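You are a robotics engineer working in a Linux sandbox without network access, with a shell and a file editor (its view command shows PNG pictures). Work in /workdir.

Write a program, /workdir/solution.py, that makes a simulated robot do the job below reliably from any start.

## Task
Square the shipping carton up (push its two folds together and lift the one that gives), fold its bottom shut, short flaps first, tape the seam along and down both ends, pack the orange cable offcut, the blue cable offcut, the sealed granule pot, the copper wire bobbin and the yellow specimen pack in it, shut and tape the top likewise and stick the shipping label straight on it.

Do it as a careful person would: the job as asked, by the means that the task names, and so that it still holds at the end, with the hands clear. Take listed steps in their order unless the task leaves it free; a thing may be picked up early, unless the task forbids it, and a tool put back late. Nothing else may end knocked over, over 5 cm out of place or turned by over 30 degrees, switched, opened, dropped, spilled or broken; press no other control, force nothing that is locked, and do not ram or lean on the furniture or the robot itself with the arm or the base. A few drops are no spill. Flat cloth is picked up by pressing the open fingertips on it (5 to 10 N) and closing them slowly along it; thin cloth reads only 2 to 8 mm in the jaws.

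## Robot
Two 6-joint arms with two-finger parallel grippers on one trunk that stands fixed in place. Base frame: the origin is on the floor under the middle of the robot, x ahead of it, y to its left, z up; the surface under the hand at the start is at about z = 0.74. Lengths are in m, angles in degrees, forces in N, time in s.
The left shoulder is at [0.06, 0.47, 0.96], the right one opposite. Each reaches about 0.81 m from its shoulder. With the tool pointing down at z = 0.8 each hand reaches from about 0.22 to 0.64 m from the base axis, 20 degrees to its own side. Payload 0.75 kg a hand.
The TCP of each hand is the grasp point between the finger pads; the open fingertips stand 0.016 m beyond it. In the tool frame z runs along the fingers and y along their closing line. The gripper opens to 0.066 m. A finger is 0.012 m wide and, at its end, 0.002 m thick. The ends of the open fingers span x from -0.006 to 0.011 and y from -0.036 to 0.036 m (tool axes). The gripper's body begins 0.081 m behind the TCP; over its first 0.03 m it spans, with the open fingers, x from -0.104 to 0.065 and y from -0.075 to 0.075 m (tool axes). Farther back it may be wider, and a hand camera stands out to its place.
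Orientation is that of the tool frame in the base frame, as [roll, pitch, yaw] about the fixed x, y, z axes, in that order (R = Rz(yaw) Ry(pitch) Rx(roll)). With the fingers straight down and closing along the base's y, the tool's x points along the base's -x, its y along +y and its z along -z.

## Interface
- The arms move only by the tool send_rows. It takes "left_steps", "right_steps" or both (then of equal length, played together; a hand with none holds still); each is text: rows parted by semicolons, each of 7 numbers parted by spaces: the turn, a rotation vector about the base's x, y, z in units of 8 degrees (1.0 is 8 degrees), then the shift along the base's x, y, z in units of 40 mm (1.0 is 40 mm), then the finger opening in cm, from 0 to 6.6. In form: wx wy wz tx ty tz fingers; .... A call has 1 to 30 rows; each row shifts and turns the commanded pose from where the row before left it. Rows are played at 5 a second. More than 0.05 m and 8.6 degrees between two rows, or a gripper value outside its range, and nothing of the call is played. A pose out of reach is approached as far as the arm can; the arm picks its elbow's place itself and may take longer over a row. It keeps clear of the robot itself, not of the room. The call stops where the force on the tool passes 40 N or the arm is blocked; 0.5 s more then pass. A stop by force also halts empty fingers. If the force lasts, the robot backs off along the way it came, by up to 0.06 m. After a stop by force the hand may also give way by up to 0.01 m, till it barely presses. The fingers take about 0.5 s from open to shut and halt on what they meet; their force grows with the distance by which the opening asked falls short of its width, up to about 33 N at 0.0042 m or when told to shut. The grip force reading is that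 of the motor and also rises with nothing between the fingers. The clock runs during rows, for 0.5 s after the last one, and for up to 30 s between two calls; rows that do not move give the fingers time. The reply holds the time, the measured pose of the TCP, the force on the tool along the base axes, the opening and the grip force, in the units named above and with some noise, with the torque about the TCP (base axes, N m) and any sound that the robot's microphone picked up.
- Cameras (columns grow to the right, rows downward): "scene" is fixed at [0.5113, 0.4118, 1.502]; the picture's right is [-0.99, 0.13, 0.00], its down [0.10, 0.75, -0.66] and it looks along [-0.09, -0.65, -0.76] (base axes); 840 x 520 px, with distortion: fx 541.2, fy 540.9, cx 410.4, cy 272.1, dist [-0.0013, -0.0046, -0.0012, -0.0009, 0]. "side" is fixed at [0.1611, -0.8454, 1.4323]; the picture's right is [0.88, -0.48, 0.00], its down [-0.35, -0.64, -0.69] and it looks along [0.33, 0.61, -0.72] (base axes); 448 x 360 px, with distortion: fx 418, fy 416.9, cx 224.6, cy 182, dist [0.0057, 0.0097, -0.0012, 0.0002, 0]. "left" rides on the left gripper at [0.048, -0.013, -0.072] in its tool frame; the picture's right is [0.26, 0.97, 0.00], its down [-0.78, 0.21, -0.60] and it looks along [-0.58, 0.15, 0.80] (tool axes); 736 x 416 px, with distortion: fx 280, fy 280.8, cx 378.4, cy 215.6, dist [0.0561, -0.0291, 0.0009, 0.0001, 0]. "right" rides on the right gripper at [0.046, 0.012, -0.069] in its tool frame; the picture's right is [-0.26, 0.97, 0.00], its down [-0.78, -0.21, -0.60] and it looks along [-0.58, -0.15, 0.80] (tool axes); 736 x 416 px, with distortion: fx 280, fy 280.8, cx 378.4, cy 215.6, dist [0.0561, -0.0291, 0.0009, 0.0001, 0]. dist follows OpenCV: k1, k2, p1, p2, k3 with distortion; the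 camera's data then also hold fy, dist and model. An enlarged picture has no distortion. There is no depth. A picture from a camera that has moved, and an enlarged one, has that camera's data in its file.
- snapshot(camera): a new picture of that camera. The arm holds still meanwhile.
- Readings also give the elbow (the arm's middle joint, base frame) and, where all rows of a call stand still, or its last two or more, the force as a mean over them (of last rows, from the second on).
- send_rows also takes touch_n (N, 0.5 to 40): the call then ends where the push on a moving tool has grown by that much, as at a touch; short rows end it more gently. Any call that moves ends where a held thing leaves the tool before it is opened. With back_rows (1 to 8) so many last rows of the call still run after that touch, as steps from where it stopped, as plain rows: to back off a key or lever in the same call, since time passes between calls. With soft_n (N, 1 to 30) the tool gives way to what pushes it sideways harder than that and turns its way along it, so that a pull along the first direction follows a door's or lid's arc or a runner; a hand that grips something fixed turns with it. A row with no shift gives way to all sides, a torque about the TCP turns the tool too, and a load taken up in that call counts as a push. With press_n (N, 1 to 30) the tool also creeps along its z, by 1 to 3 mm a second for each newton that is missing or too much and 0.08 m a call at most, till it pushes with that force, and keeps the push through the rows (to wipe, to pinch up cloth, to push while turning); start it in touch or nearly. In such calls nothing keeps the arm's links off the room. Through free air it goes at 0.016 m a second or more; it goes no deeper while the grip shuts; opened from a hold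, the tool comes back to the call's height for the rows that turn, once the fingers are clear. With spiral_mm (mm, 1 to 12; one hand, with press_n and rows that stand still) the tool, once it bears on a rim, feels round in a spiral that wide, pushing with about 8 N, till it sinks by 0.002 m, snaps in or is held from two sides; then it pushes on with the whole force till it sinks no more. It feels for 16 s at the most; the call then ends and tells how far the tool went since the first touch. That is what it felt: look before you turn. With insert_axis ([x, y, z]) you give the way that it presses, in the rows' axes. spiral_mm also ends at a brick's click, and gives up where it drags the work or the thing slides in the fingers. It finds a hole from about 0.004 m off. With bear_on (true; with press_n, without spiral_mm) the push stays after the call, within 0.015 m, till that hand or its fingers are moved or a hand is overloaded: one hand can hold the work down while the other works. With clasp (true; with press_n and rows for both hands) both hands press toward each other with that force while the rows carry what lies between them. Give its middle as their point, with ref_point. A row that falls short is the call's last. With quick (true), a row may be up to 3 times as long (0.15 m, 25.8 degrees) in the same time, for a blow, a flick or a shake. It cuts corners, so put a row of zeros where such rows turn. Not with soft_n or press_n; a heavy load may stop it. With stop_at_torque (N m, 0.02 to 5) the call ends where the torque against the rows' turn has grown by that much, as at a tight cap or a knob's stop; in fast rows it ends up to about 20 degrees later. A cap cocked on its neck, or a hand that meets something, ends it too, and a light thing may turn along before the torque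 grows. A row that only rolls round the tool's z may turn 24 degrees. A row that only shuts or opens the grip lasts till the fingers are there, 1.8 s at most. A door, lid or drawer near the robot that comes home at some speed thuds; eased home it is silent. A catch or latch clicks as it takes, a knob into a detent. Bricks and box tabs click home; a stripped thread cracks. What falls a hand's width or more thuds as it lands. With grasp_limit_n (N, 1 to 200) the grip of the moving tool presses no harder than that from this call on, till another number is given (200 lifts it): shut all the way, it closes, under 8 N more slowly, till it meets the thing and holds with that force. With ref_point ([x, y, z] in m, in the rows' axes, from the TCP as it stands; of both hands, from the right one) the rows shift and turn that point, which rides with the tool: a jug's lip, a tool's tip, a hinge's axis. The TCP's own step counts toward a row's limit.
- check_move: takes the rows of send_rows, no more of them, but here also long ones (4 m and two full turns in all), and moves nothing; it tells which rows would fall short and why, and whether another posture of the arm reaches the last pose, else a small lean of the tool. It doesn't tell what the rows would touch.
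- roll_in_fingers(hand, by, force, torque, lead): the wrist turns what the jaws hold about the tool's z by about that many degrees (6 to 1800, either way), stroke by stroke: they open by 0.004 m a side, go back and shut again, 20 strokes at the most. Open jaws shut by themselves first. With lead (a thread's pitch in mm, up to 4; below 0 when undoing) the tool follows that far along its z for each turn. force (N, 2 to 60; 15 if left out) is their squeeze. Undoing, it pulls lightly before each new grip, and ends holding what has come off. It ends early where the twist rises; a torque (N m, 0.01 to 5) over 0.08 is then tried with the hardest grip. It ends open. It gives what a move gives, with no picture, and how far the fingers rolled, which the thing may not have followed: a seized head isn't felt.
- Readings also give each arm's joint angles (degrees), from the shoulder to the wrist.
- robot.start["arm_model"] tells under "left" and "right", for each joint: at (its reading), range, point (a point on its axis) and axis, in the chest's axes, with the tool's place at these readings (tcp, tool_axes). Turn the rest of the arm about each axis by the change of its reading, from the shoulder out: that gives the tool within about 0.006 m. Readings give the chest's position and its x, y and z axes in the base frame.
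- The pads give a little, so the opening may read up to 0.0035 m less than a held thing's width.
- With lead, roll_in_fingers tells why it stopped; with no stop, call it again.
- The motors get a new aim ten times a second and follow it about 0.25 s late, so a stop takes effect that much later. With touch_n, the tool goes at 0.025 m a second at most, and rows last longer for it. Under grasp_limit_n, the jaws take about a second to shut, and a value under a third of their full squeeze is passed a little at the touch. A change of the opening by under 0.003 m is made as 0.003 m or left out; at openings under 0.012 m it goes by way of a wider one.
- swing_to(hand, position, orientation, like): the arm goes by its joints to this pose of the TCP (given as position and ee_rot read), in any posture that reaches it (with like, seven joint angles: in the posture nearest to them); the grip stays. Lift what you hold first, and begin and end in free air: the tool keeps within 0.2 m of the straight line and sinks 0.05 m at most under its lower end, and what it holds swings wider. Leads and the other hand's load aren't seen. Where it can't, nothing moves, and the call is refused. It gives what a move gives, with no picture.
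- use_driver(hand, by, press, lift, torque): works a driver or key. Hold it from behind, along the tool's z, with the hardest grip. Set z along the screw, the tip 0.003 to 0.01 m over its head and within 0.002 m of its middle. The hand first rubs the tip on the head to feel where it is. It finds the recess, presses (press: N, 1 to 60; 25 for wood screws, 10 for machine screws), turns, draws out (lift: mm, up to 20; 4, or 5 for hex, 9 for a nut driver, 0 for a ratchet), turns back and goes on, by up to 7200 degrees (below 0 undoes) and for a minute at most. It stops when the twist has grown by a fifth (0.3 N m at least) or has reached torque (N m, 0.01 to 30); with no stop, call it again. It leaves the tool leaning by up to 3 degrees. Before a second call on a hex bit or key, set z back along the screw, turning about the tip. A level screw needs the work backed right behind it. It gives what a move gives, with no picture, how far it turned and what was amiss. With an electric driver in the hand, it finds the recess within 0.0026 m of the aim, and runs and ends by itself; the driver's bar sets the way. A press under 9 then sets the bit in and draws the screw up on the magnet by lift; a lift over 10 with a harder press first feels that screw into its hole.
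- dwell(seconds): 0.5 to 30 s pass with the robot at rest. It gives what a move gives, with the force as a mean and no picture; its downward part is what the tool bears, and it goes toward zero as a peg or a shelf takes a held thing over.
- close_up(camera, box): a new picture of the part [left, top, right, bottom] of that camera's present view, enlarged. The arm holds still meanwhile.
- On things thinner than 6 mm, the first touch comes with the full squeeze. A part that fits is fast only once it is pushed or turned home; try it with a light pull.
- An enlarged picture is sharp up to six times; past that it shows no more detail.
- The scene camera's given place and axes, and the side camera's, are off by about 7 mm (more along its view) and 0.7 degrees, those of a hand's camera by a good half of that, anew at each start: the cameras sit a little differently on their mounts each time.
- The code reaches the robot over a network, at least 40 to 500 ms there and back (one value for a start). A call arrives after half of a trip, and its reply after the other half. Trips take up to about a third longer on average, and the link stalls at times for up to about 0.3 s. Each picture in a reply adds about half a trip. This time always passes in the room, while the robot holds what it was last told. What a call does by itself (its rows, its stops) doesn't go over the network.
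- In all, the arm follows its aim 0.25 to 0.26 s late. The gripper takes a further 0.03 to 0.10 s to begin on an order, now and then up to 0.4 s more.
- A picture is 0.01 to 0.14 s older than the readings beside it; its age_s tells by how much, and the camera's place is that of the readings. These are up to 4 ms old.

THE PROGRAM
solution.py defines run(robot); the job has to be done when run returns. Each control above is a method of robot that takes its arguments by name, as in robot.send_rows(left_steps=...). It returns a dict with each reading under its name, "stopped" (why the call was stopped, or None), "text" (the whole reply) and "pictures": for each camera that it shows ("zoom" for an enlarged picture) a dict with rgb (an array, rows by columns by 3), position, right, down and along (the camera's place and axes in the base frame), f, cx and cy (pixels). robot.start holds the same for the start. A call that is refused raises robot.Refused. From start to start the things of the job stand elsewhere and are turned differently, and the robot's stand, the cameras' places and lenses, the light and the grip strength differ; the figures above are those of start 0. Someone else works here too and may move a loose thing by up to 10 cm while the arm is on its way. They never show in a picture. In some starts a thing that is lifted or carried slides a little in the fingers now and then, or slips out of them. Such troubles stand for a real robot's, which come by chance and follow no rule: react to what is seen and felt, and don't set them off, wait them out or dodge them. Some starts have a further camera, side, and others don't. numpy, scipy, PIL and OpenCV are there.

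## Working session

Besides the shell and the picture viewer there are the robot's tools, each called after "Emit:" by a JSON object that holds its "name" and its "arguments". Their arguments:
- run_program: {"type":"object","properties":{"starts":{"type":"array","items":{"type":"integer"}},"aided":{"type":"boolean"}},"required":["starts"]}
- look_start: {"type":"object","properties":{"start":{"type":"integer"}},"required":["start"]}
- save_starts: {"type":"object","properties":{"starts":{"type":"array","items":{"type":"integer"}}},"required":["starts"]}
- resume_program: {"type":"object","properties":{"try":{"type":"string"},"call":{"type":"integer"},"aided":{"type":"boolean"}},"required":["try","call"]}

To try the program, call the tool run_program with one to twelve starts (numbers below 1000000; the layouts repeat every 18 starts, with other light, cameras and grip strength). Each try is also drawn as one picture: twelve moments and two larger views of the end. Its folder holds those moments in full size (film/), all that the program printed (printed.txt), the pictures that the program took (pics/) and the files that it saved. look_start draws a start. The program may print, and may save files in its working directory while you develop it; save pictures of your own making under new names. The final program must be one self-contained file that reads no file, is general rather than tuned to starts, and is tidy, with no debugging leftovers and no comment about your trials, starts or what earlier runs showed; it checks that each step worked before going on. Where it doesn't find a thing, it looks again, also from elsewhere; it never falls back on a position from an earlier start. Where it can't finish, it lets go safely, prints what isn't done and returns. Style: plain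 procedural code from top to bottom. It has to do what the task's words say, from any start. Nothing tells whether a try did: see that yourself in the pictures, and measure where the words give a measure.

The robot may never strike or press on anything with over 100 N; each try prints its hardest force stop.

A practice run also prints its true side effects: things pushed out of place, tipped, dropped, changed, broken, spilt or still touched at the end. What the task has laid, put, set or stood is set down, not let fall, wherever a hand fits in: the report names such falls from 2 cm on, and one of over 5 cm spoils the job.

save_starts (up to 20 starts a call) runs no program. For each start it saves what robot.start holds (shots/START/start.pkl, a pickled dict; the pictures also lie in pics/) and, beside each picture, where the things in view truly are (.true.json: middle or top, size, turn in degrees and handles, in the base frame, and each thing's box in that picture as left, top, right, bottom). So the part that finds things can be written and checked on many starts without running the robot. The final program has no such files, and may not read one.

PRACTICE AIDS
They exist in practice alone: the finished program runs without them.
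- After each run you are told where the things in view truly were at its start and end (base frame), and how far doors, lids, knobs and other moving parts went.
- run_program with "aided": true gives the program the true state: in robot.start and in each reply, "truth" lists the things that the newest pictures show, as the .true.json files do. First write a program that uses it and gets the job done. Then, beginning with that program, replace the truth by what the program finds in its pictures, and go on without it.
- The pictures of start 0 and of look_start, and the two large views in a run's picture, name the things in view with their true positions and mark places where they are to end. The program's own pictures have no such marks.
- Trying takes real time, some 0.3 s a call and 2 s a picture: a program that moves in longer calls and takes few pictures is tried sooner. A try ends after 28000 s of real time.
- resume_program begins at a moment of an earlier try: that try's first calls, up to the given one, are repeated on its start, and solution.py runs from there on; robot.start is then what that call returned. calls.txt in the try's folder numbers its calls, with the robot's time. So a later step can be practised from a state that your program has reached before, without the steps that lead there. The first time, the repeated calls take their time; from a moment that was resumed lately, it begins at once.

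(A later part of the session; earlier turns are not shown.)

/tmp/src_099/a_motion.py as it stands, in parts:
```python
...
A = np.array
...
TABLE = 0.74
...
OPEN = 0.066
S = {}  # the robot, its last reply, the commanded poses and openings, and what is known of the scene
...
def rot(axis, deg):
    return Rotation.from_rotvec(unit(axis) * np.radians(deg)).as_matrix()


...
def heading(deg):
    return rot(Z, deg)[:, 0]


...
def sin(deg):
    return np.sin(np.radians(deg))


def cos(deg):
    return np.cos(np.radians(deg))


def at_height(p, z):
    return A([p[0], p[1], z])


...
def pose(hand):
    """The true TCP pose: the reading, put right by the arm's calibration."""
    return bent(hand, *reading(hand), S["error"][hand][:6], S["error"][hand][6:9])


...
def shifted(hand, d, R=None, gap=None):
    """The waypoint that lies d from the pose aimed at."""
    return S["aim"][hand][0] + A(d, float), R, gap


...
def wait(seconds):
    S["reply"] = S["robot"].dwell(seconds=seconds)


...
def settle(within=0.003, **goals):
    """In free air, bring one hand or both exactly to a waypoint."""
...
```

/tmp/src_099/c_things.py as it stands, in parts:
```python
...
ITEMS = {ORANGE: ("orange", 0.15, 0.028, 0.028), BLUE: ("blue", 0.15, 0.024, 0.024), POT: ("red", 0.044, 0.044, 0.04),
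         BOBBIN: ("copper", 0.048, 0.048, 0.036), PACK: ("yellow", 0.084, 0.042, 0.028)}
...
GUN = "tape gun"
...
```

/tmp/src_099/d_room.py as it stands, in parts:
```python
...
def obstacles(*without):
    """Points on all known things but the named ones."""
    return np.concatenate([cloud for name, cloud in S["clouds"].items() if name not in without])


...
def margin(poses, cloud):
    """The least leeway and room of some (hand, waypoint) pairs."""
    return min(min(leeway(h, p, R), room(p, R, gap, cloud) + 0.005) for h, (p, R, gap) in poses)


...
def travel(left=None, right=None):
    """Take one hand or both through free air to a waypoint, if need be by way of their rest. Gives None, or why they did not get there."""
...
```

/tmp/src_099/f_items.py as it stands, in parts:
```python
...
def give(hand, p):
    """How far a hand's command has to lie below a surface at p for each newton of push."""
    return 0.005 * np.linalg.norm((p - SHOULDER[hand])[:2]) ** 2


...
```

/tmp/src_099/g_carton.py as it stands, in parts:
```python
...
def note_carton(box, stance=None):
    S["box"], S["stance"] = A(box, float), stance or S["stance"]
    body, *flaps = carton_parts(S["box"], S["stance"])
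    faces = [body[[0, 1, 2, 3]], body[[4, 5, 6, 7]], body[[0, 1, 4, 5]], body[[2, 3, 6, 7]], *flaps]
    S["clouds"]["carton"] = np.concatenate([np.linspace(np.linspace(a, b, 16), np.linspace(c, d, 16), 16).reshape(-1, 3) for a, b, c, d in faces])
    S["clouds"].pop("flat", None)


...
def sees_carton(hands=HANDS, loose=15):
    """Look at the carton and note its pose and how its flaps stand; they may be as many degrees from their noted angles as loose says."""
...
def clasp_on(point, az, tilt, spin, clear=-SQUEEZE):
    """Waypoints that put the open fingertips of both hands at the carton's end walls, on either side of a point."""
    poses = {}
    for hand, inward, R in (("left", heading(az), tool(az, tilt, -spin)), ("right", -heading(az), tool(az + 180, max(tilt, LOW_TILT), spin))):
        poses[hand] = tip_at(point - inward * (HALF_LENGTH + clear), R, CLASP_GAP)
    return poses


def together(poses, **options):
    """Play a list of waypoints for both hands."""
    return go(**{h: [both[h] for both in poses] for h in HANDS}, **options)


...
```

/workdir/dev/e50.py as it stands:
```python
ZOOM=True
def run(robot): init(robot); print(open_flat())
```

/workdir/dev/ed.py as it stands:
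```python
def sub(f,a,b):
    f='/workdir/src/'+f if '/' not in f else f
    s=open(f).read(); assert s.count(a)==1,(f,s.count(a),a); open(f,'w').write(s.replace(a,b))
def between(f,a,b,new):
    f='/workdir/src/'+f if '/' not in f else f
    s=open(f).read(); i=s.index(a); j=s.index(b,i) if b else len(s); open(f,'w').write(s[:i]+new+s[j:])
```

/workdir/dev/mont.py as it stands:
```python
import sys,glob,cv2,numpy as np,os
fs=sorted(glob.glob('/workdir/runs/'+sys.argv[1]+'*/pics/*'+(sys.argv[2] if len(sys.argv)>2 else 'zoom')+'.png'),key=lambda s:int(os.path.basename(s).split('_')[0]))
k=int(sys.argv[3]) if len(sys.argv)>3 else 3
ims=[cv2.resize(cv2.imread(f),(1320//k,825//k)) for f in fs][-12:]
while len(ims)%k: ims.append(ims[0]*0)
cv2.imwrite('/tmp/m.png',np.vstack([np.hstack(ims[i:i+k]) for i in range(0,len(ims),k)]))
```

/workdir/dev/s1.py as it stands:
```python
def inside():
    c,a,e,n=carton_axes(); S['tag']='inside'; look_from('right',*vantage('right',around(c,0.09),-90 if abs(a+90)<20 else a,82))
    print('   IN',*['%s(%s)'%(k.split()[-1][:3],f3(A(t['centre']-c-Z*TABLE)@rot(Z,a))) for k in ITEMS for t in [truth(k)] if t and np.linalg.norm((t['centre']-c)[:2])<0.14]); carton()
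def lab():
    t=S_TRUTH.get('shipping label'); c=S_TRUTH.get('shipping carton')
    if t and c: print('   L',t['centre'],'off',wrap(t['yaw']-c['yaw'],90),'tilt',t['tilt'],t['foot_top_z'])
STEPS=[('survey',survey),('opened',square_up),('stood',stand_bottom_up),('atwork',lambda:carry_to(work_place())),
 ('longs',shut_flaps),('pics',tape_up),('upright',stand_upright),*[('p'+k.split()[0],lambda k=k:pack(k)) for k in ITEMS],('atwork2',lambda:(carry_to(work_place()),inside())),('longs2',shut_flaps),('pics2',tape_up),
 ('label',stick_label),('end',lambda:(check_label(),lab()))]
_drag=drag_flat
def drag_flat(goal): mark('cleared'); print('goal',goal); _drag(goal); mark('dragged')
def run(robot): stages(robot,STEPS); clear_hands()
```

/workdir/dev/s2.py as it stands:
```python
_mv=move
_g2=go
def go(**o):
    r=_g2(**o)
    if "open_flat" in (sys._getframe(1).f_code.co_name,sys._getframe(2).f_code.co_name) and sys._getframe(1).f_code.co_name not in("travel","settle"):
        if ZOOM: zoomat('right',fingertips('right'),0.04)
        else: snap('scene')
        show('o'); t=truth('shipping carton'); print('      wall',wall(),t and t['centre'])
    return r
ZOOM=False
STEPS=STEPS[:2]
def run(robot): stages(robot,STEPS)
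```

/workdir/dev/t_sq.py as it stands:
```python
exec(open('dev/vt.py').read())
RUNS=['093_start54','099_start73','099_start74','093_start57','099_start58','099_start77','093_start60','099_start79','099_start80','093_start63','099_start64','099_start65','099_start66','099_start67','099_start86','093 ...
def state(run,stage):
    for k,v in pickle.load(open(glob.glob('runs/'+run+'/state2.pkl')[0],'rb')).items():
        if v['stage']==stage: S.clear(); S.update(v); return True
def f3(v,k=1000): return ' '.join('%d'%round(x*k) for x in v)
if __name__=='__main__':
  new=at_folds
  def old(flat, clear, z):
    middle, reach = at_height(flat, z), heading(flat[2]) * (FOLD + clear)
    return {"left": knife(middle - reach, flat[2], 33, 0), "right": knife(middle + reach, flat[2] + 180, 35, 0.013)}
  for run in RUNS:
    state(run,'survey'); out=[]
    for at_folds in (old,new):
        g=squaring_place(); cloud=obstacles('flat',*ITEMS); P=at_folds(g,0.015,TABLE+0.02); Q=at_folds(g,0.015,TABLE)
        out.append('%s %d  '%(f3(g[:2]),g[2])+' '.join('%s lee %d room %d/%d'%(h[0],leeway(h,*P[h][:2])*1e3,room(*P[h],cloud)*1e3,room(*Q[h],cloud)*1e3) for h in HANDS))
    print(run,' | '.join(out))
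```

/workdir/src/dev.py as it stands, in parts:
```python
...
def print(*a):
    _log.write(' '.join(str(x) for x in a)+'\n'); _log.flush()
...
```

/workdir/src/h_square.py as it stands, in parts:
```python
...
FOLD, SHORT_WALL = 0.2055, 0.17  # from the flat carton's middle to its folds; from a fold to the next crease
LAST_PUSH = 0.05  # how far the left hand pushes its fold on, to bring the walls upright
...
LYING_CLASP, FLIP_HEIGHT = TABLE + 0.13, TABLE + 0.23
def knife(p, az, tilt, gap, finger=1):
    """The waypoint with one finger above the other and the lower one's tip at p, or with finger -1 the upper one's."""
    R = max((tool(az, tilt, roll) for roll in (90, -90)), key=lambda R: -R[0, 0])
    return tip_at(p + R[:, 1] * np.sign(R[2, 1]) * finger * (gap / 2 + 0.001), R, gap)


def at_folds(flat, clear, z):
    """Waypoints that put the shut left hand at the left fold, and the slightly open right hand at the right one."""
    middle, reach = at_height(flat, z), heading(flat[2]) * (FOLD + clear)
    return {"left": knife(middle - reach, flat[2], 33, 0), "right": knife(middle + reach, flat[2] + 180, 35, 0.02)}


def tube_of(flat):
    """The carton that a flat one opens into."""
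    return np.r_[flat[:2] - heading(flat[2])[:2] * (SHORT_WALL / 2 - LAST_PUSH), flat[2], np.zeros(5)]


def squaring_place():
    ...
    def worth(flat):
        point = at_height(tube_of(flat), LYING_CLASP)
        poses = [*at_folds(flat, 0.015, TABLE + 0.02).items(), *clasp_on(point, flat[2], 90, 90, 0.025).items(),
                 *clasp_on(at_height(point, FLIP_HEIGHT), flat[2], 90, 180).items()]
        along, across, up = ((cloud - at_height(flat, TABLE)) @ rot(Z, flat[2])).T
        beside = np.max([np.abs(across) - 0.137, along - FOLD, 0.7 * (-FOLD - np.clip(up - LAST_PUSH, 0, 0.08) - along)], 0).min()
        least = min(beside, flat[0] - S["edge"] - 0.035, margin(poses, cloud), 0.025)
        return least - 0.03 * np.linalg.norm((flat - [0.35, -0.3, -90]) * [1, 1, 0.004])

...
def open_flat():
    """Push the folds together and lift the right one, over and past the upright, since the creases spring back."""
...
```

View /tmp/m.png

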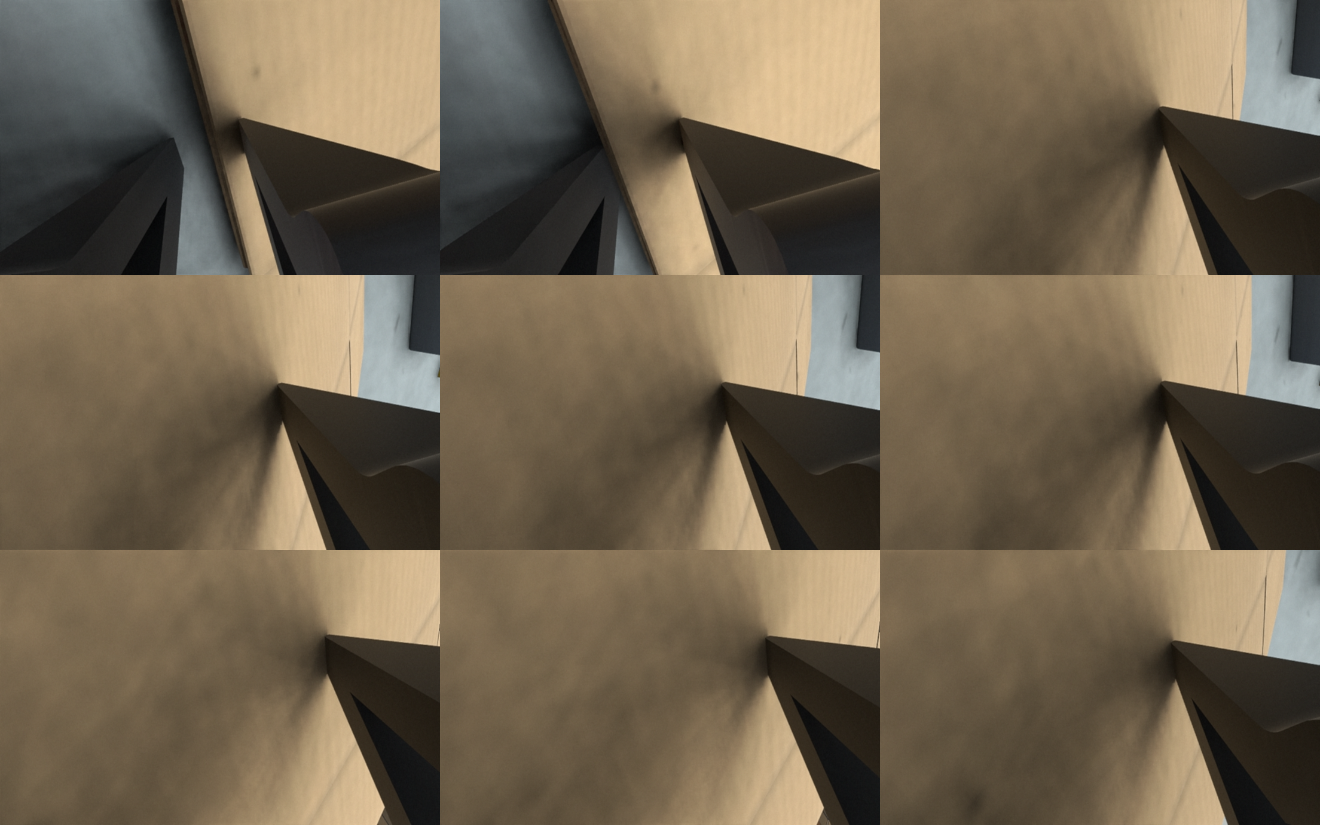

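```bash
cd /workdir && python3 - <<'E'
exec(open('dev/ed.py').read())
between('h_square.py','def open_flat','''    del S["clouds"]["carton"]''','''def open_flat():
    """Push the folds together and lift the right one, over and past the upright, since the creases spring back."""
    flat = S["at"]["flat"]
    e = heading(flat[2])
    travel(**at_folds(flat, 0.015, TABLE + 0.025))
    settle(**at_folds(flat, 0.015, TABLE + 0.025))
    together([at_folds(flat, 0.015, TABLE - 0.002)], step=0.006)
    go(left=[shifted("left", e * 0.016 - Z * 0.001)], right=[shifted("right", -e * 0.027)], step=0.004)
    (start, R), hinge = pose("right"), at_height(flat, TABLE + 0.007) + e * (FOLD - SHORT_WALL - 0.004 + LAST_PUSH)

    def swing(w):
        return e * cos(w) + Z * sin(w)

    def lifting(w):
        """The upper finger comes down on the fold, lest it slide into the hand, and rises again as the fold opens."""
        gap = np.interp(w, (0, 6, 42, 68), (0.02, 0.012, 0.012, 0.032))
        return start + SHORT_WALL * (swing(max(w, 2)) - swing(2)) - 0.006 * swing(w) + R[:, 1] * np.sign(R[2, 1]) * (gap - 0.02) / 2, None, gap

    def on_top(first, last, press):
        """The upper fingertip presses on the top wall, so that the carton cannot slide away; the lower finger lies behind the fold."""
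        return [knife(hinge + SHORT_WALL * swing(w) - 0.024 * e - press * give("right", hinge) * Z, flat[2] + 180, np.interp(w, (90, 130), (35, 12)), 0.032, -1)
                for w in np.linspace(first, last, int(abs(last - first) / 2) + 1)]

    pushing = knife(at_height(flat, TABLE + 0.005) + e * (LAST_PUSH + 0.002 - FOLD), flat[2], 45, 0)
    if move("right", *map(lifting, range(0, 73, 2))) or go(left=[pushing], right=on_top(90, 90, 4), step=0.004, turn=1):
        go(left=[shifted("left", -e * 0.04 + Z * 0.02)], right=[(start + e * 0.04 + Z * 0.01, None, 0.032)], step=0.008)
        return False
    move("right", *on_top(90, 90, 19), step=0.004, hold=2)
    move("left", shifted("left", -e * 0.06 + Z * 0.04), shifted("left", -e * 0.15 + Z * 0.12), step=0.025)
    move("right", *on_top(90, 133, 20))
    wait(25)
    move("right", *on_top(133, 90, 9))
    move("right", shifted("right", Z * 0.04 + e * 0.03), step=0.006)
    note_carton(tube_of(flat), "lying")
    if sees_carton(loose=2):
        return True
''')
E
cat >> dev/s2.py <<'E'
def move(hand,*way,**o):
    if len(way)==37 and SPLIT:
        for a,b in((0,6),(6,11),(11,16),(16,22),(22,37)):
            r=go(**{hand:list(way[a:b])},**o)
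            if r: return r
        return None
    return go(**{hand:list(way)},**o)
SPLIT=True
E
./b.sh dev/s1.py dev/s2.py dev/e50.py
```

```text
(no output)
```

Emit:
{"name": "resume_program", "arguments": {"try": "099_start64", "call": 61, "aided": true}}

```text
start 64: the program ran to its end; ended at 160 s after 30 calls; force stops 2, the hardest at 53 N; side effects: ship carton back is still touched; ship carton right is still touched; picture: runs/104_start64/film.png
truly, at the start (base frame, m): orange cable offcut middle [0.301, 0.115, 0.754], turned -6.0 degrees; shipping carton inside top [0.237, -0.125, 0.828], turned -70.0 degrees; blue cable offcut middle [0.282, 0.196, 0.752], turned -2.0 degrees; sealed granule pot middle [0.409, 0.287, 0.76], turned -14.0 degrees; copper wire bobbin middle [0.368, 0.366, 0.758], turned 136.0 degrees; yellow specimen pack middle [0.59, 0.231, 0.754], turned 167.0 degrees; shipping label middle [0.436, 0.139, 0.815], turned -85.0 degrees; label feeder middle [0.462, 0.142, 0.777], turned -85.0 degrees; shipping carton left wall middle [0.267, -0.077, 0.749], turned to 2.0 degrees (shut 90.0, open 0.0); shipping carton left top flap middle [0.351, -0.046, 0.749], turned to 0.0 degrees (shut 90.0, open 0.0); shipping carton front top flap middle [0.367, -0.078, 0.742], turned to 0.0 degrees (shut 90.0, open 0.0); shipping carton left bottom flap middle [0.183, -0.108, 0.749], turned to 0.0 degrees (shut 90.0, open 0.0); shipping carton front bottom flap middle [0.191, -0.142, 0.742], turned to 0.0 degrees (shut 90.0, open 0.0); shipping carton back wall middle [0.337, -0.269, 0.752], turned to 178.0 degrees (shut 90.0, open 0.0); shipping carton back top flap middle [0.426, -0.237, 0.752], turned to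 0.0 degrees (shut 90.0, open 0.0); shipping carton back bottom flap middle [0.249, -0.302, 0.752], turned to 0.0 degrees (shut 90.0, open 0.0)
truly, at the end (base frame, m): shipping carton middle [0.369, -0.219, 0.76], turned -87.0 degrees; orange cable offcut middle [0.31, 0.317, 0.754], turned -66.0 degrees; shipping carton inside top [0.324, -0.208, 0.846], turned -87.0 degrees; blue cable offcut middle [0.282, 0.196, 0.752], turned -2.0 degrees; sealed granule pot middle [0.409, 0.287, 0.76], turned -14.0 degrees; copper wire bobbin middle [0.368, 0.366, 0.758], turned 136.0 degrees; yellow specimen pack middle [0.59, 0.231, 0.754], turned 167.0 degrees; shipping label middle [0.436, 0.139, 0.815], turned -85.0 degrees; shipping carton right wall middle [0.379, -0.422, 0.794], turned to 2.0 degrees (shut 90.0, open 0.0); shipping carton back wall middle [0.377, -0.386, 0.795], turned to 178.0 degrees (shut 90.0, open 0.0); red tape gun middle [0.436, -0.51, 0.769], turned -6.0 degrees; shipping carton right bottom flap middle [0.289, -0.426, 0.794], turned to -0.1 degrees (shut 90.0, open 0.0); shipping carton back top flap middle [0.471, -0.381, 0.796], turned to -1.1 degrees (shut 90.0, open 0.0); shipping carton back bottom flap middle [0.283, -0.39, 0.795], turned to 0.1 degrees (shut 90.0, open 0.0); label feeder middle [0.462, 0.142, 0.777], turned -85.0 degrees; shipping carton left wall middle [0.367, -0.184, 0.761], turned to 2.0 degrees (shut 90.0, open 0.0)
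truly, parts that move: shipping carton left wall turns from 90 (shut) to 0 (open) degrees: 2 at the start, 2 to 2 on the way, 2 at the end; shipping carton left top flap turns from 90 (shut) to 0 (open) degrees: 0 at the start, 0 to 0.3 on the way, 0.2 at the end; shipping carton front top flap turns from 90 (shut) to 0 (open) degrees: 0 at the start, 0 to 0 on the way, 0 at the end; shipping carton left bottom flap turns from 90 (shut) to 0 (open) degrees: 0 at the start, 0 to 0 on the way, 0 at the end; shipping carton front bottom flap turns from 90 (shut) to 0 (open) degrees: 0 at the start, 0 to 0 on the way, 0 at the end; shipping carton back wall turns from 90 (shut) to 0 (open) degrees: 178 at the start, 178 to 178 on the way, 178 at the end; shipping carton back top flap turns from 90 (shut) to 0 (open) degrees: 0 at the start, -1.1 to 0.3 on the way, -1.1 at the end; shipping carton back bottom flap turns from 90 (shut) to 0 (open) degrees: 0 at the start, 0 to 0.1 on the way, 0.1 at the end
```

```bash
cd /workdir && cat runs/104_start64/log.txt; grep -o "g[0-9.]*$" runs/104_start64/trace.txt | head -16 | tr '\n' ' '; python3 dev/mont.py 104 zoom 4
```

```text
resumed 099_start64 0.0005 dragged
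  o l(350 -14 742) e(2 0 3) F(-3 5 5) r(373 -443 748) e(1 2 4) F(-10 1 13)
      wall 2.0 [0.358, -0.15, 0.742]
  o l(351 -27 741) e(2 4 4) F(-9 19 13) r(375 -426 748) e(4 -8 4) F(7 -13 5)
      wall 2.0 [0.358, -0.147, 0.742]
  o l(351 -27 741) e(3 3 4) F(-6 17 11) r(372 -427 766) e(-2 -6 -3) F(4 -10 0)
      wall 2.0 [0.358, -0.148, 0.747]
  o l(351 -27 741) e(3 3 4) F(-6 17 13) r(374 -425 792) e(0 -11 -3) F(6 -16 -4)
      wall 2.0 [0.359, -0.147, 0.755]
  o l(351 -27 741) e(3 3 4) F(-7 18 15) r(377 -420 821) e(4 -19 -1) F(8 -24 -1)
      wall 2.0 [0.359, -0.146, 0.764]
  o l(351 -27 741) e(3 3 4) F(-6 19 15) r(380 -413 850) e(8 -32 0) F(-1 -33 1)
      wall 2.0 [0.361, -0.143, 0.772]
  o l(352 -27 741) e(4 4 4) F(-7 18 14) r(381 -313 912) e(13 -11 10) F(0 -17 10)
      wall 2.0 [0.361, -0.13, 0.805]
  STOP 25 ['go:1996', 'open_flat:1287'] stopped in row 3 (left hand): F passed its limit at 53 N (the readings are from after the 
  o l(352 -27 741) e(0 0 0) F(-2 2 4) r(380 -312 912) e(0 0 0) F(0 -1 2)
      wall 2.0 [0.361, -0.131, 0.805]
  STOP 28 ['go:1996', 'open_flat:1288'] stopped in row 28 (right hand): F passed its limit at 43 N (the readings are from after th
  o l(349 14 758) e(0 0 0) F(-4 4 2) r(384 -443 785) e(0 0 0) F(4 -5 3)
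      wall 2.0 [0.369, -0.219, 0.76]
False
g20.0 g20.0 g0.0 g19.5 g20.3 g17.5 g16.0 g15.2 g14.7 g33.8 
```

View /tmp/m.png

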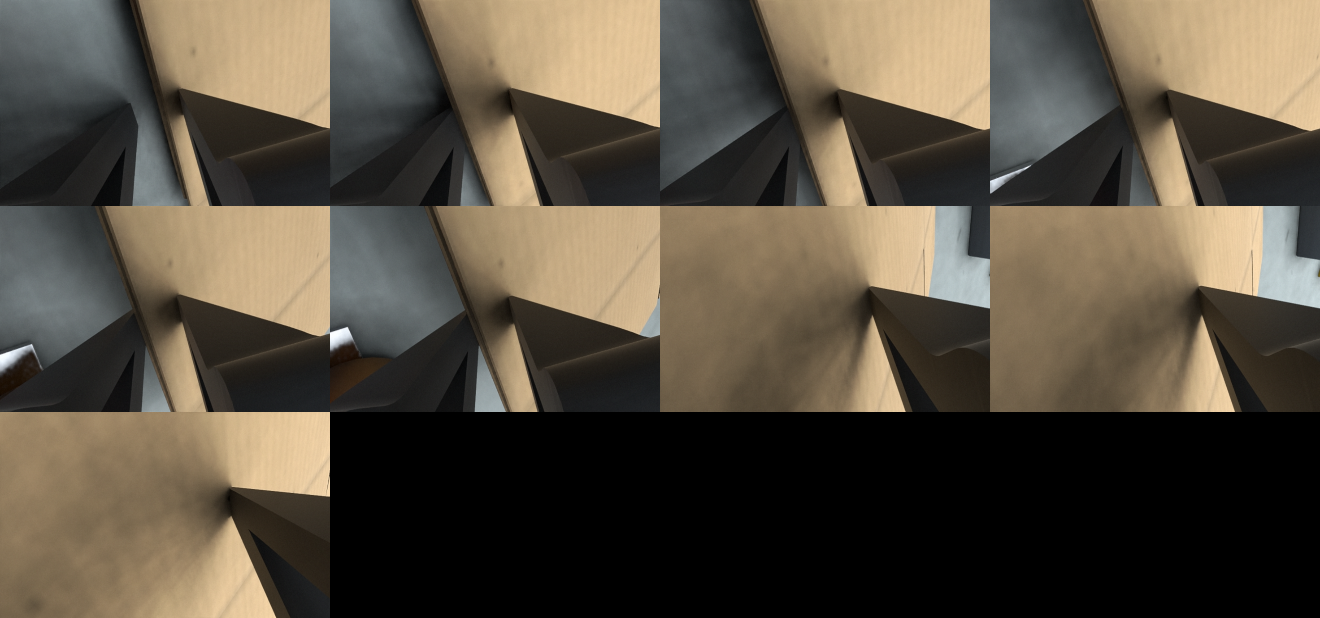

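```bash
cd /workdir && python3 - <<'E'
exec(open('dev/ed.py').read())
between('h_square.py','def at_folds','def tube_of','''def at_folds(flat, z):
    """Waypoints that put the shut left hand before the left fold, and the right hand's upper fingertip before the raised right one."""
    middle, e = at_height(flat, z), heading(flat[2])
    return {"left": knife(middle - e * (FOLD + 0.014), flat[2], 33, 0), "right": knife(middle + e * (FOLD + 0.023), flat[2] + 180, 35, 0.013)}


''')
sub('h_square.py','at_folds(flat, 0.015, TABLE + 0.02)','at_folds(flat, TABLE + 0.02)')
between('h_square.py','def open_flat','''    del S["clouds"]["carton"]''','''def open_flat():
    """Push the folds together and lift the right one, over and past the upright, since the creases spring back."""
    flat = S["at"]["flat"]
    e = heading(flat[2])
    travel(**at_folds(flat, TABLE + 0.025))
    settle(**at_folds(flat, TABLE + 0.025))
    together([at_folds(flat, TABLE - 0.002)], step=0.006)
    go(left=[shifted("left", e * 0.013 - Z * 0.001)], right=[shifted("right", -e * 0.027)], step=0.004)
    (start, R), hinge = pose("right"), at_height(flat, TABLE + 0.007) + e * (FOLD - SHORT_WALL - 0.004 + LAST_PUSH)
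    depth = 13 * give("right", hinge)

    def swing(w):
        return e * cos(w) + Z * sin(w)

    def lifting(w, gap=0.013):
        return start + SHORT_WALL * (swing(w) - swing(2)) - 0.006 * swing(w) + R[:, 1] * np.sign(R[2, 1]) * (gap - 0.013) / 2, None, gap

    def on_top(first, last, depth):
        """The upper fingertip presses on the top wall, so that the carton cannot slide away; the lower one lies behind the fold."""
        return [knife(hinge + SHORT_WALL * swing(w) - 0.026 * e - depth * Z, flat[2] + 180, 13, 0.032, -1)
                for w in np.linspace(first, last, int(abs(last - first) / 2) + 1)]

    pushing = knife(at_height(flat, TABLE + 0.005) + e * (LAST_PUSH + 0.002 - FOLD), flat[2], 45, 0)
    if (move("right", *map(lifting, range(4, 73, 2)), *(lifting(72, gap) for gap in (0.019, 0.025, 0.032)), hold=2)
            or go(left=[pushing], right=on_top(90, 90, depth), step=0.004, turn=1.5, hold=2)):
        move("right", (start + e * 0.04 + Z * 0.025, R, OPEN), step=0.008)
        return False
    depth += np.clip(depth - (pose("right")[0] - S["aim"]["right"][0])[2], -0.005, 0.006)
    move("right", *on_top(90, 90, depth), hold=2)
    move("left", shifted("left", -e * 0.06 + Z * 0.04), shifted("left", -e * 0.15 + Z * 0.12), step=0.025)
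    move("right", *on_top(90, 133, depth))
    wait(25)
    move("right", *on_top(133, 90, depth - 0.007))
    move("right", shifted("right", Z * 0.04 + e * 0.03), step=0.006)
    note_carton(tube_of(flat), "lying")
    if sees_carton(loose=2):
        return True
''')
E
sed -i 's/if len(way)==37 and SPLIT/if len(way)==38 and SPLIT/; s/(22,37)/(22,35),(35,38)/' dev/s2.py; ./b.sh dev/s1.py dev/s2.py dev/e50.py
```

```text
(no output)
```

Emit:
{"name": "resume_program", "arguments": {"try": "099_start64", "call": 61, "aided": true}}

```text
start 64: the program ran to its end; ended at 154 s after 27 calls; force stops 2, the hardest at 41 N; side effects: ship gun is still touched; picture: runs/105_start64/film.png
truly, at the start (base frame, m): orange cable offcut middle [0.301, 0.115, 0.754], turned -6.0 degrees; shipping carton inside top [0.237, -0.125, 0.828], turned -70.0 degrees; blue cable offcut middle [0.282, 0.196, 0.752], turned -2.0 degrees; sealed granule pot middle [0.409, 0.287, 0.76], turned -14.0 degrees; copper wire bobbin middle [0.368, 0.366, 0.758], turned 136.0 degrees; yellow specimen pack middle [0.59, 0.231, 0.754], turned 167.0 degrees; shipping label middle [0.436, 0.139, 0.815], turned -85.0 degrees; label feeder middle [0.462, 0.142, 0.777], turned -85.0 degrees; shipping carton left wall middle [0.267, -0.077, 0.749], turned to 2.0 degrees (shut 90.0, open 0.0); shipping carton left top flap middle [0.351, -0.046, 0.749], turned to 0.0 degrees (shut 90.0, open 0.0); shipping carton front top flap middle [0.367, -0.078, 0.742], turned to 0.0 degrees (shut 90.0, open 0.0); shipping carton left bottom flap middle [0.183, -0.108, 0.749], turned to 0.0 degrees (shut 90.0, open 0.0); shipping carton front bottom flap middle [0.191, -0.142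, 0.742], turned to 0.0 degrees (shut 90.0, open 0.0); shipping carton back wall middle [0.337, -0.269, 0.752], turned to 178.0 degrees (shut 90.0, open 0.0); shipping carton back top flap middle [0.426, -0.237, 0.752], turned to 0.0 degrees (shut 90.0, open 0.0); shipping carton back bottom flap middle [0.249, -0.302, 0.752], turned to 0.0 degrees (shut 90.0, open 0.0)
truly, at the end (base frame, m): shipping carton middle [0.363, -0.149, 0.742], turned -85.0 degrees; orange cable offcut middle [0.31, 0.317, 0.754], turned -66.0 degrees; shipping carton inside top [0.318, -0.153, 0.828], turned -85.0 degrees; blue cable offcut middle [0.282, 0.196, 0.752], turned -2.0 degrees; sealed granule pot middle [0.409, 0.287, 0.76], turned -14.0 degrees; copper wire bobbin middle [0.368, 0.366, 0.758], turned 136.0 degrees; yellow specimen pack middle [0.59, 0.231, 0.754], turned 167.0 degrees; shipping label middle [0.436, 0.139, 0.815], turned -85.0 degrees; red tape gun middle [0.436, -0.516, 0.77], turned -11.0 degrees; shipping carton left wall middle [0.36, -0.114, 0.749], turned to 2.0 degrees (shut 90.0, open 0.0); shipping carton left top flap middle [0.449, -0.106, 0.748], turned to 0.4 degrees (shut 90.0, open 0.0); shipping carton left bottom flap middle [0.27, -0.121, 0.749], turned to 0.1 degrees (shut 90.0, open 0.0); shipping carton right wall middle [0.38, -0.353, 0.745], turned to 2.0 degrees (shut 90.0, open 0.0); shipping carton front top flap middle [0.456, -0.141, 0.742], turned to -0.1 degrees (shut 90.0, open 0.0); shipping carton front bottom flap middle [0.269, -0.157, 0.742], turned to 0.3 degrees (shut 90.0, open 0.0); shipping carton right bottom flap middle [0.29, -0.361, 0.745], turned to -0.0 degrees (shut 90.0, open 0.0)
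truly, parts that move: shipping carton left wall turns from 90 (shut) to 0 (open) degrees: 2 at the start, 2 to 2 on the way, 2 at the end; shipping carton left top flap turns from 90 (shut) to 0 (open) degrees: 0 at the start, 0 to 0.4 on the way, 0.4 at the end; shipping carton front top flap turns from 90 (shut) to 0 (open) degrees: 0 at the start, -0.1 to 0.1 on the way, -0.1 at the end; shipping carton left bottom flap turns from 90 (shut) to 0 (open) degrees: 0 at the start, 0 to 0.1 on the way, 0.1 at the end; shipping carton front bottom flap turns from 90 (shut) to 0 (open) degrees: 0 at the start, 0 to 0.3 on the way, 0.3 at the end; shipping carton back wall turns from 90 (shut) to 0 (open) degrees: 178 at the start, 178 to 178 on the way, 178 at the end; shipping carton back top flap turns from 90 (shut) to 0 (open) degrees: 0 at the start, 0 to 0 on the way, 0 at the end; shipping carton back bottom flap turns from 90 (shut) to 0 (open) degrees: 0 at the start, 0 to 0 on the way, 0 at the end
```

```bash
cd /workdir && cat runs/105_start64/log.txt; grep -o "g[0-9.]*$" runs/105_start64/trace.txt | head -16 | tr '\n' ' '; sed -i 's/\[-12:\]/[-16:]/' dev/mont.py; python3 dev/mont.py 105 zoom 4
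```

```text
resumed 099_start64 0.0005 dragged
  o l(349 -15 741) e(1 0 3) F(-4 6 5) r(377 -449 756) e(4 6 13) F(-12 7 32)
      wall 2.0 [0.359, -0.15, 0.742]
  o l(351 -27 741) e(2 1 4) F(-7 12 10) r(376 -433 748) e(5 -4 6) F(4 -7 7)
      wall 2.0 [0.359, -0.148, 0.743]
  o l(351 -28 741) e(2 1 4) F(-5 13 10) r(374 -430 779) e(-1 -8 -2) F(4 -12 -7)
      wall 2.0 [0.358, -0.147, 0.753]
  o l(351 -28 741) e(2 1 4) F(-6 14 11) r(376 -426 808) e(2 -14 -1) F(6 -17 -5)
      wall 2.0 [0.359, -0.146, 0.761]
  o l(351 -28 741) e(2 1 4) F(-5 15 12) r(377 -422 832) e(3 -23 -1) F(6 -26 -1)
      wall 2.0 [0.359, -0.145, 0.768]
  o l(351 -28 741) e(2 1 4) F(-6 14 14) r(384 -414 860) e(11 -37 1) F(-1 -35 0)
      wall 2.0 [0.361, -0.143, 0.776]
  STOP 22 ['go:1997', 'open_flat:1286'] stopped in row 5 (right hand): F passed its limit at 40 N (the readings are from after the
  o l(351 -27 742) e(2 1 4) F(-2 0 1) r(387 -411 873) e(0 0 0) F(3 0 2)
      wall 2.0 [0.363, -0.149, 0.742]
  STOP 25 ['go:1997', 'open_flat:1288'] stopped in row 15 (right hand): F passed its limit at 41 N (the readings are from after th
  o l(351 -28 742) e(2 1 4) F(0 0 1) r(385 -467 793) e(0 0 0) F(5 -2 -3)
      wall 2.0 [0.363, -0.149, 0.742]
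False
g13.0 g13.0 g0.0 g9.7 g13.0 g14.3 g14.7 g15.5 g16.0 
```

View /tmp/m.png

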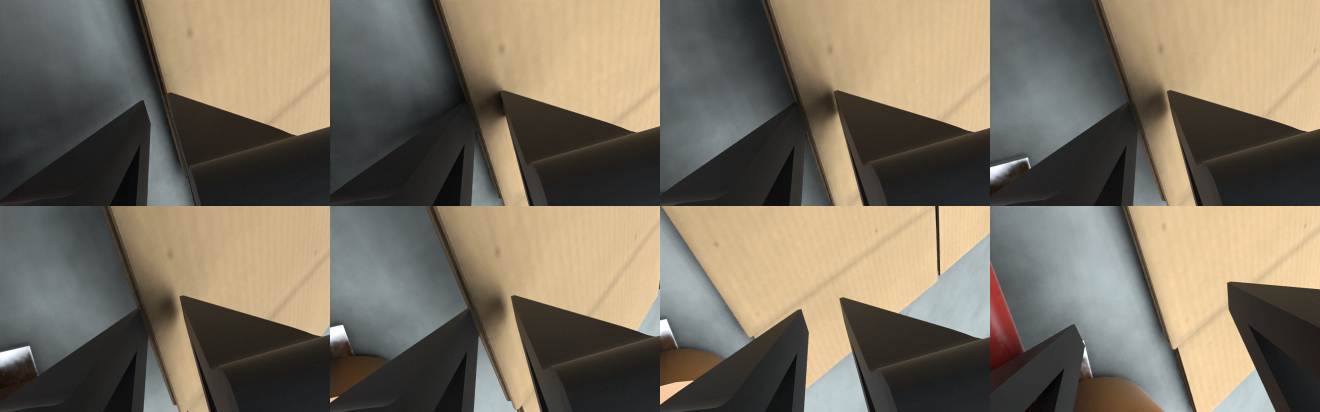

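```bash
cd /workdir && grep -n "^HANDLE\|^ROLL\|^NOSE\|^FEEDER\|^BAND\|GUN_HEIGHT =" src/*.py | cut -c1-220; cat > dev/t_sq2.py <<'E'
exec(open('dev/t_sq.py').read().split("if __name__")[0])
def parts(flat,cloud,lt=33):
    point = at_height(tube_of(flat), LYING_CLASP); e=heading(flat[2]); m=at_height(flat,TABLE)
    L=knife(m - e * (FOLD + 0.014), flat[2], lt, 0); Rr=knife(m + e * (FOLD + 0.023), flat[2] + 180, 35, 0.013)
    P=knife(at_height(flat, TABLE + 0.005) + e * (LAST_PUSH + 0.002 - FOLD), flat[2], 45, 0)
    along, across, up = ((cloud - at_height(flat, TABLE)) @ rot(Z, flat[2])).T
    beside = np.max([np.abs(across) - 0.137, along - FOLD, 0.7 * (-FOLD - np.clip(up - LAST_PUSH, 0, 0.08) - along)], 0).min()
    return A([beside, flat[0] - S["edge"] - 0.035, margin([('left',L),('left',P)],cloud), margin([('right',Rr)],cloud),margin(clasp_on(point, flat[2], 90, 90, 0.025).items(),cloud),margin(clasp_on(at_height(point, FLIP_HEIGHT), flat[2], 90, 180).items(),cloud)])
for run in ('099_start64','093_start63','099_start66','099_start67'):
    state(run,'survey'); cloud=obstacles('flat',*ITEMS); print(run,S['at'][GUN],S['at']['label'],S['edge'])
    for lt in (33,24):
        C=[(parts(f,cloud,lt),f) for f in map(A,product(np.arange(0.32,0.42,0.02),np.arange(-0.38,-0.12,0.02),range(-102,-74,6)))]
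        C.sort(key=lambda c:-c[0].min())
        for p,f in C[:3]: print('  ',lt,f3(f[:2]),f[2],f3(p))
E
time python3 dev/t_sq2.py
```

```text
src/c_things.py:61:FEEDER = block((-0.026, 0.084), (-0.059, 0.059), (0, 0.075))
src/c_things.py:64:GUN_HEIGHT = TABLE + 0.029
src/c_things.py:65:HANDLE = block((-0.058, 0.07), (-0.0105, 0.0105), (-0.013, 0.013))
src/c_things.py:67:ROLL = drum(0.0535, (-0.025, 0.025), (0.13, 0.0265))
src/c_things.py:68:NOSE = block((0.17, 0.25), (-0.05, 0.02), (-0.029, 0.029))
src/c_things.py:69:ROLLER, ROLLER_RADIUS = A([0.234, -0.0335, 0]), 0.012
src/c_things.py:70:BAND = np.concatenate([drum(ROLLER_RADIUS, (-0.025, 0.025), ROLLER[:2]), block((0.183,), (0.03,), (-0.025, 0.025))])  # the tape from the roll to the roller
099_start64 [  0.33  -0.5  -17.07] [0.43 0.14 5.12] 0.178
   33 340 -180 -84.0 8 127 -3 -2 24 56
   33 340 -220 -84.0 8 127 4 -4 23 56
   33 360 -220 -84.0 26 147 -2 -4 10 56
   24 340 -200 -90.0 33 127 4 1 10 56
   24 340 -200 -84.0 8 127 3 -2 25 56
   24 340 -180 -84.0 8 127 1 -2 24 56
093_start63 [  0.34  -0.66 -13.03] [  0.53  -0.01 -26.59] 0.202
   33 320 -280 -90.0 13 83 18 20 43 48
   33 340 -300 -90.0 15 103 18 10 25 44
   33 360 -280 -84.0 9 123 18 13 31 42
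   24 320 -280 -90.0 13 83 18 20 43 48
   24 340 -300 -90.0 15 103 18 10 25 44
   24 360 -280 -84.0 9 123 18 13 31 42
099_start66 [ 0.41 -0.51 -0.49] [ 0.47  0.17 -7.15] 0.206
   33 320 -280 -90.0 13 79 18 24 18 53
   33 320 -260 -90.0 13 79 18 23 18 57
   33 320 -240 -90.0 13 79 18 22 18 61
   24 320 -280 -90.0 13 79 18 24 18 53
   24 320 -260 -90.0 13 79 18 23 18 57
   24 320 -240 -90.0 13 79 18 22 18 61
099_start67 [  0.31  -0.66 -10.82] [  0.48   0.   -14.97] 0.182
   33 340 -300 -84.0 4 123 6 1 25 36
   33 320 -300 -90.0 11 103 0 12 25 42
   33 340 -340 -90.0 26 123 2 0 25 34
   24 320 -300 -90.0 11 103 5 12 25 42
   24 340 -300 -90.0 7 123 2 12 25 42
   24 360 -320 -90.0 6 143 4 2 15 38
real	0m9.992s
user	0m9.922s
sys	0m0.168s
```

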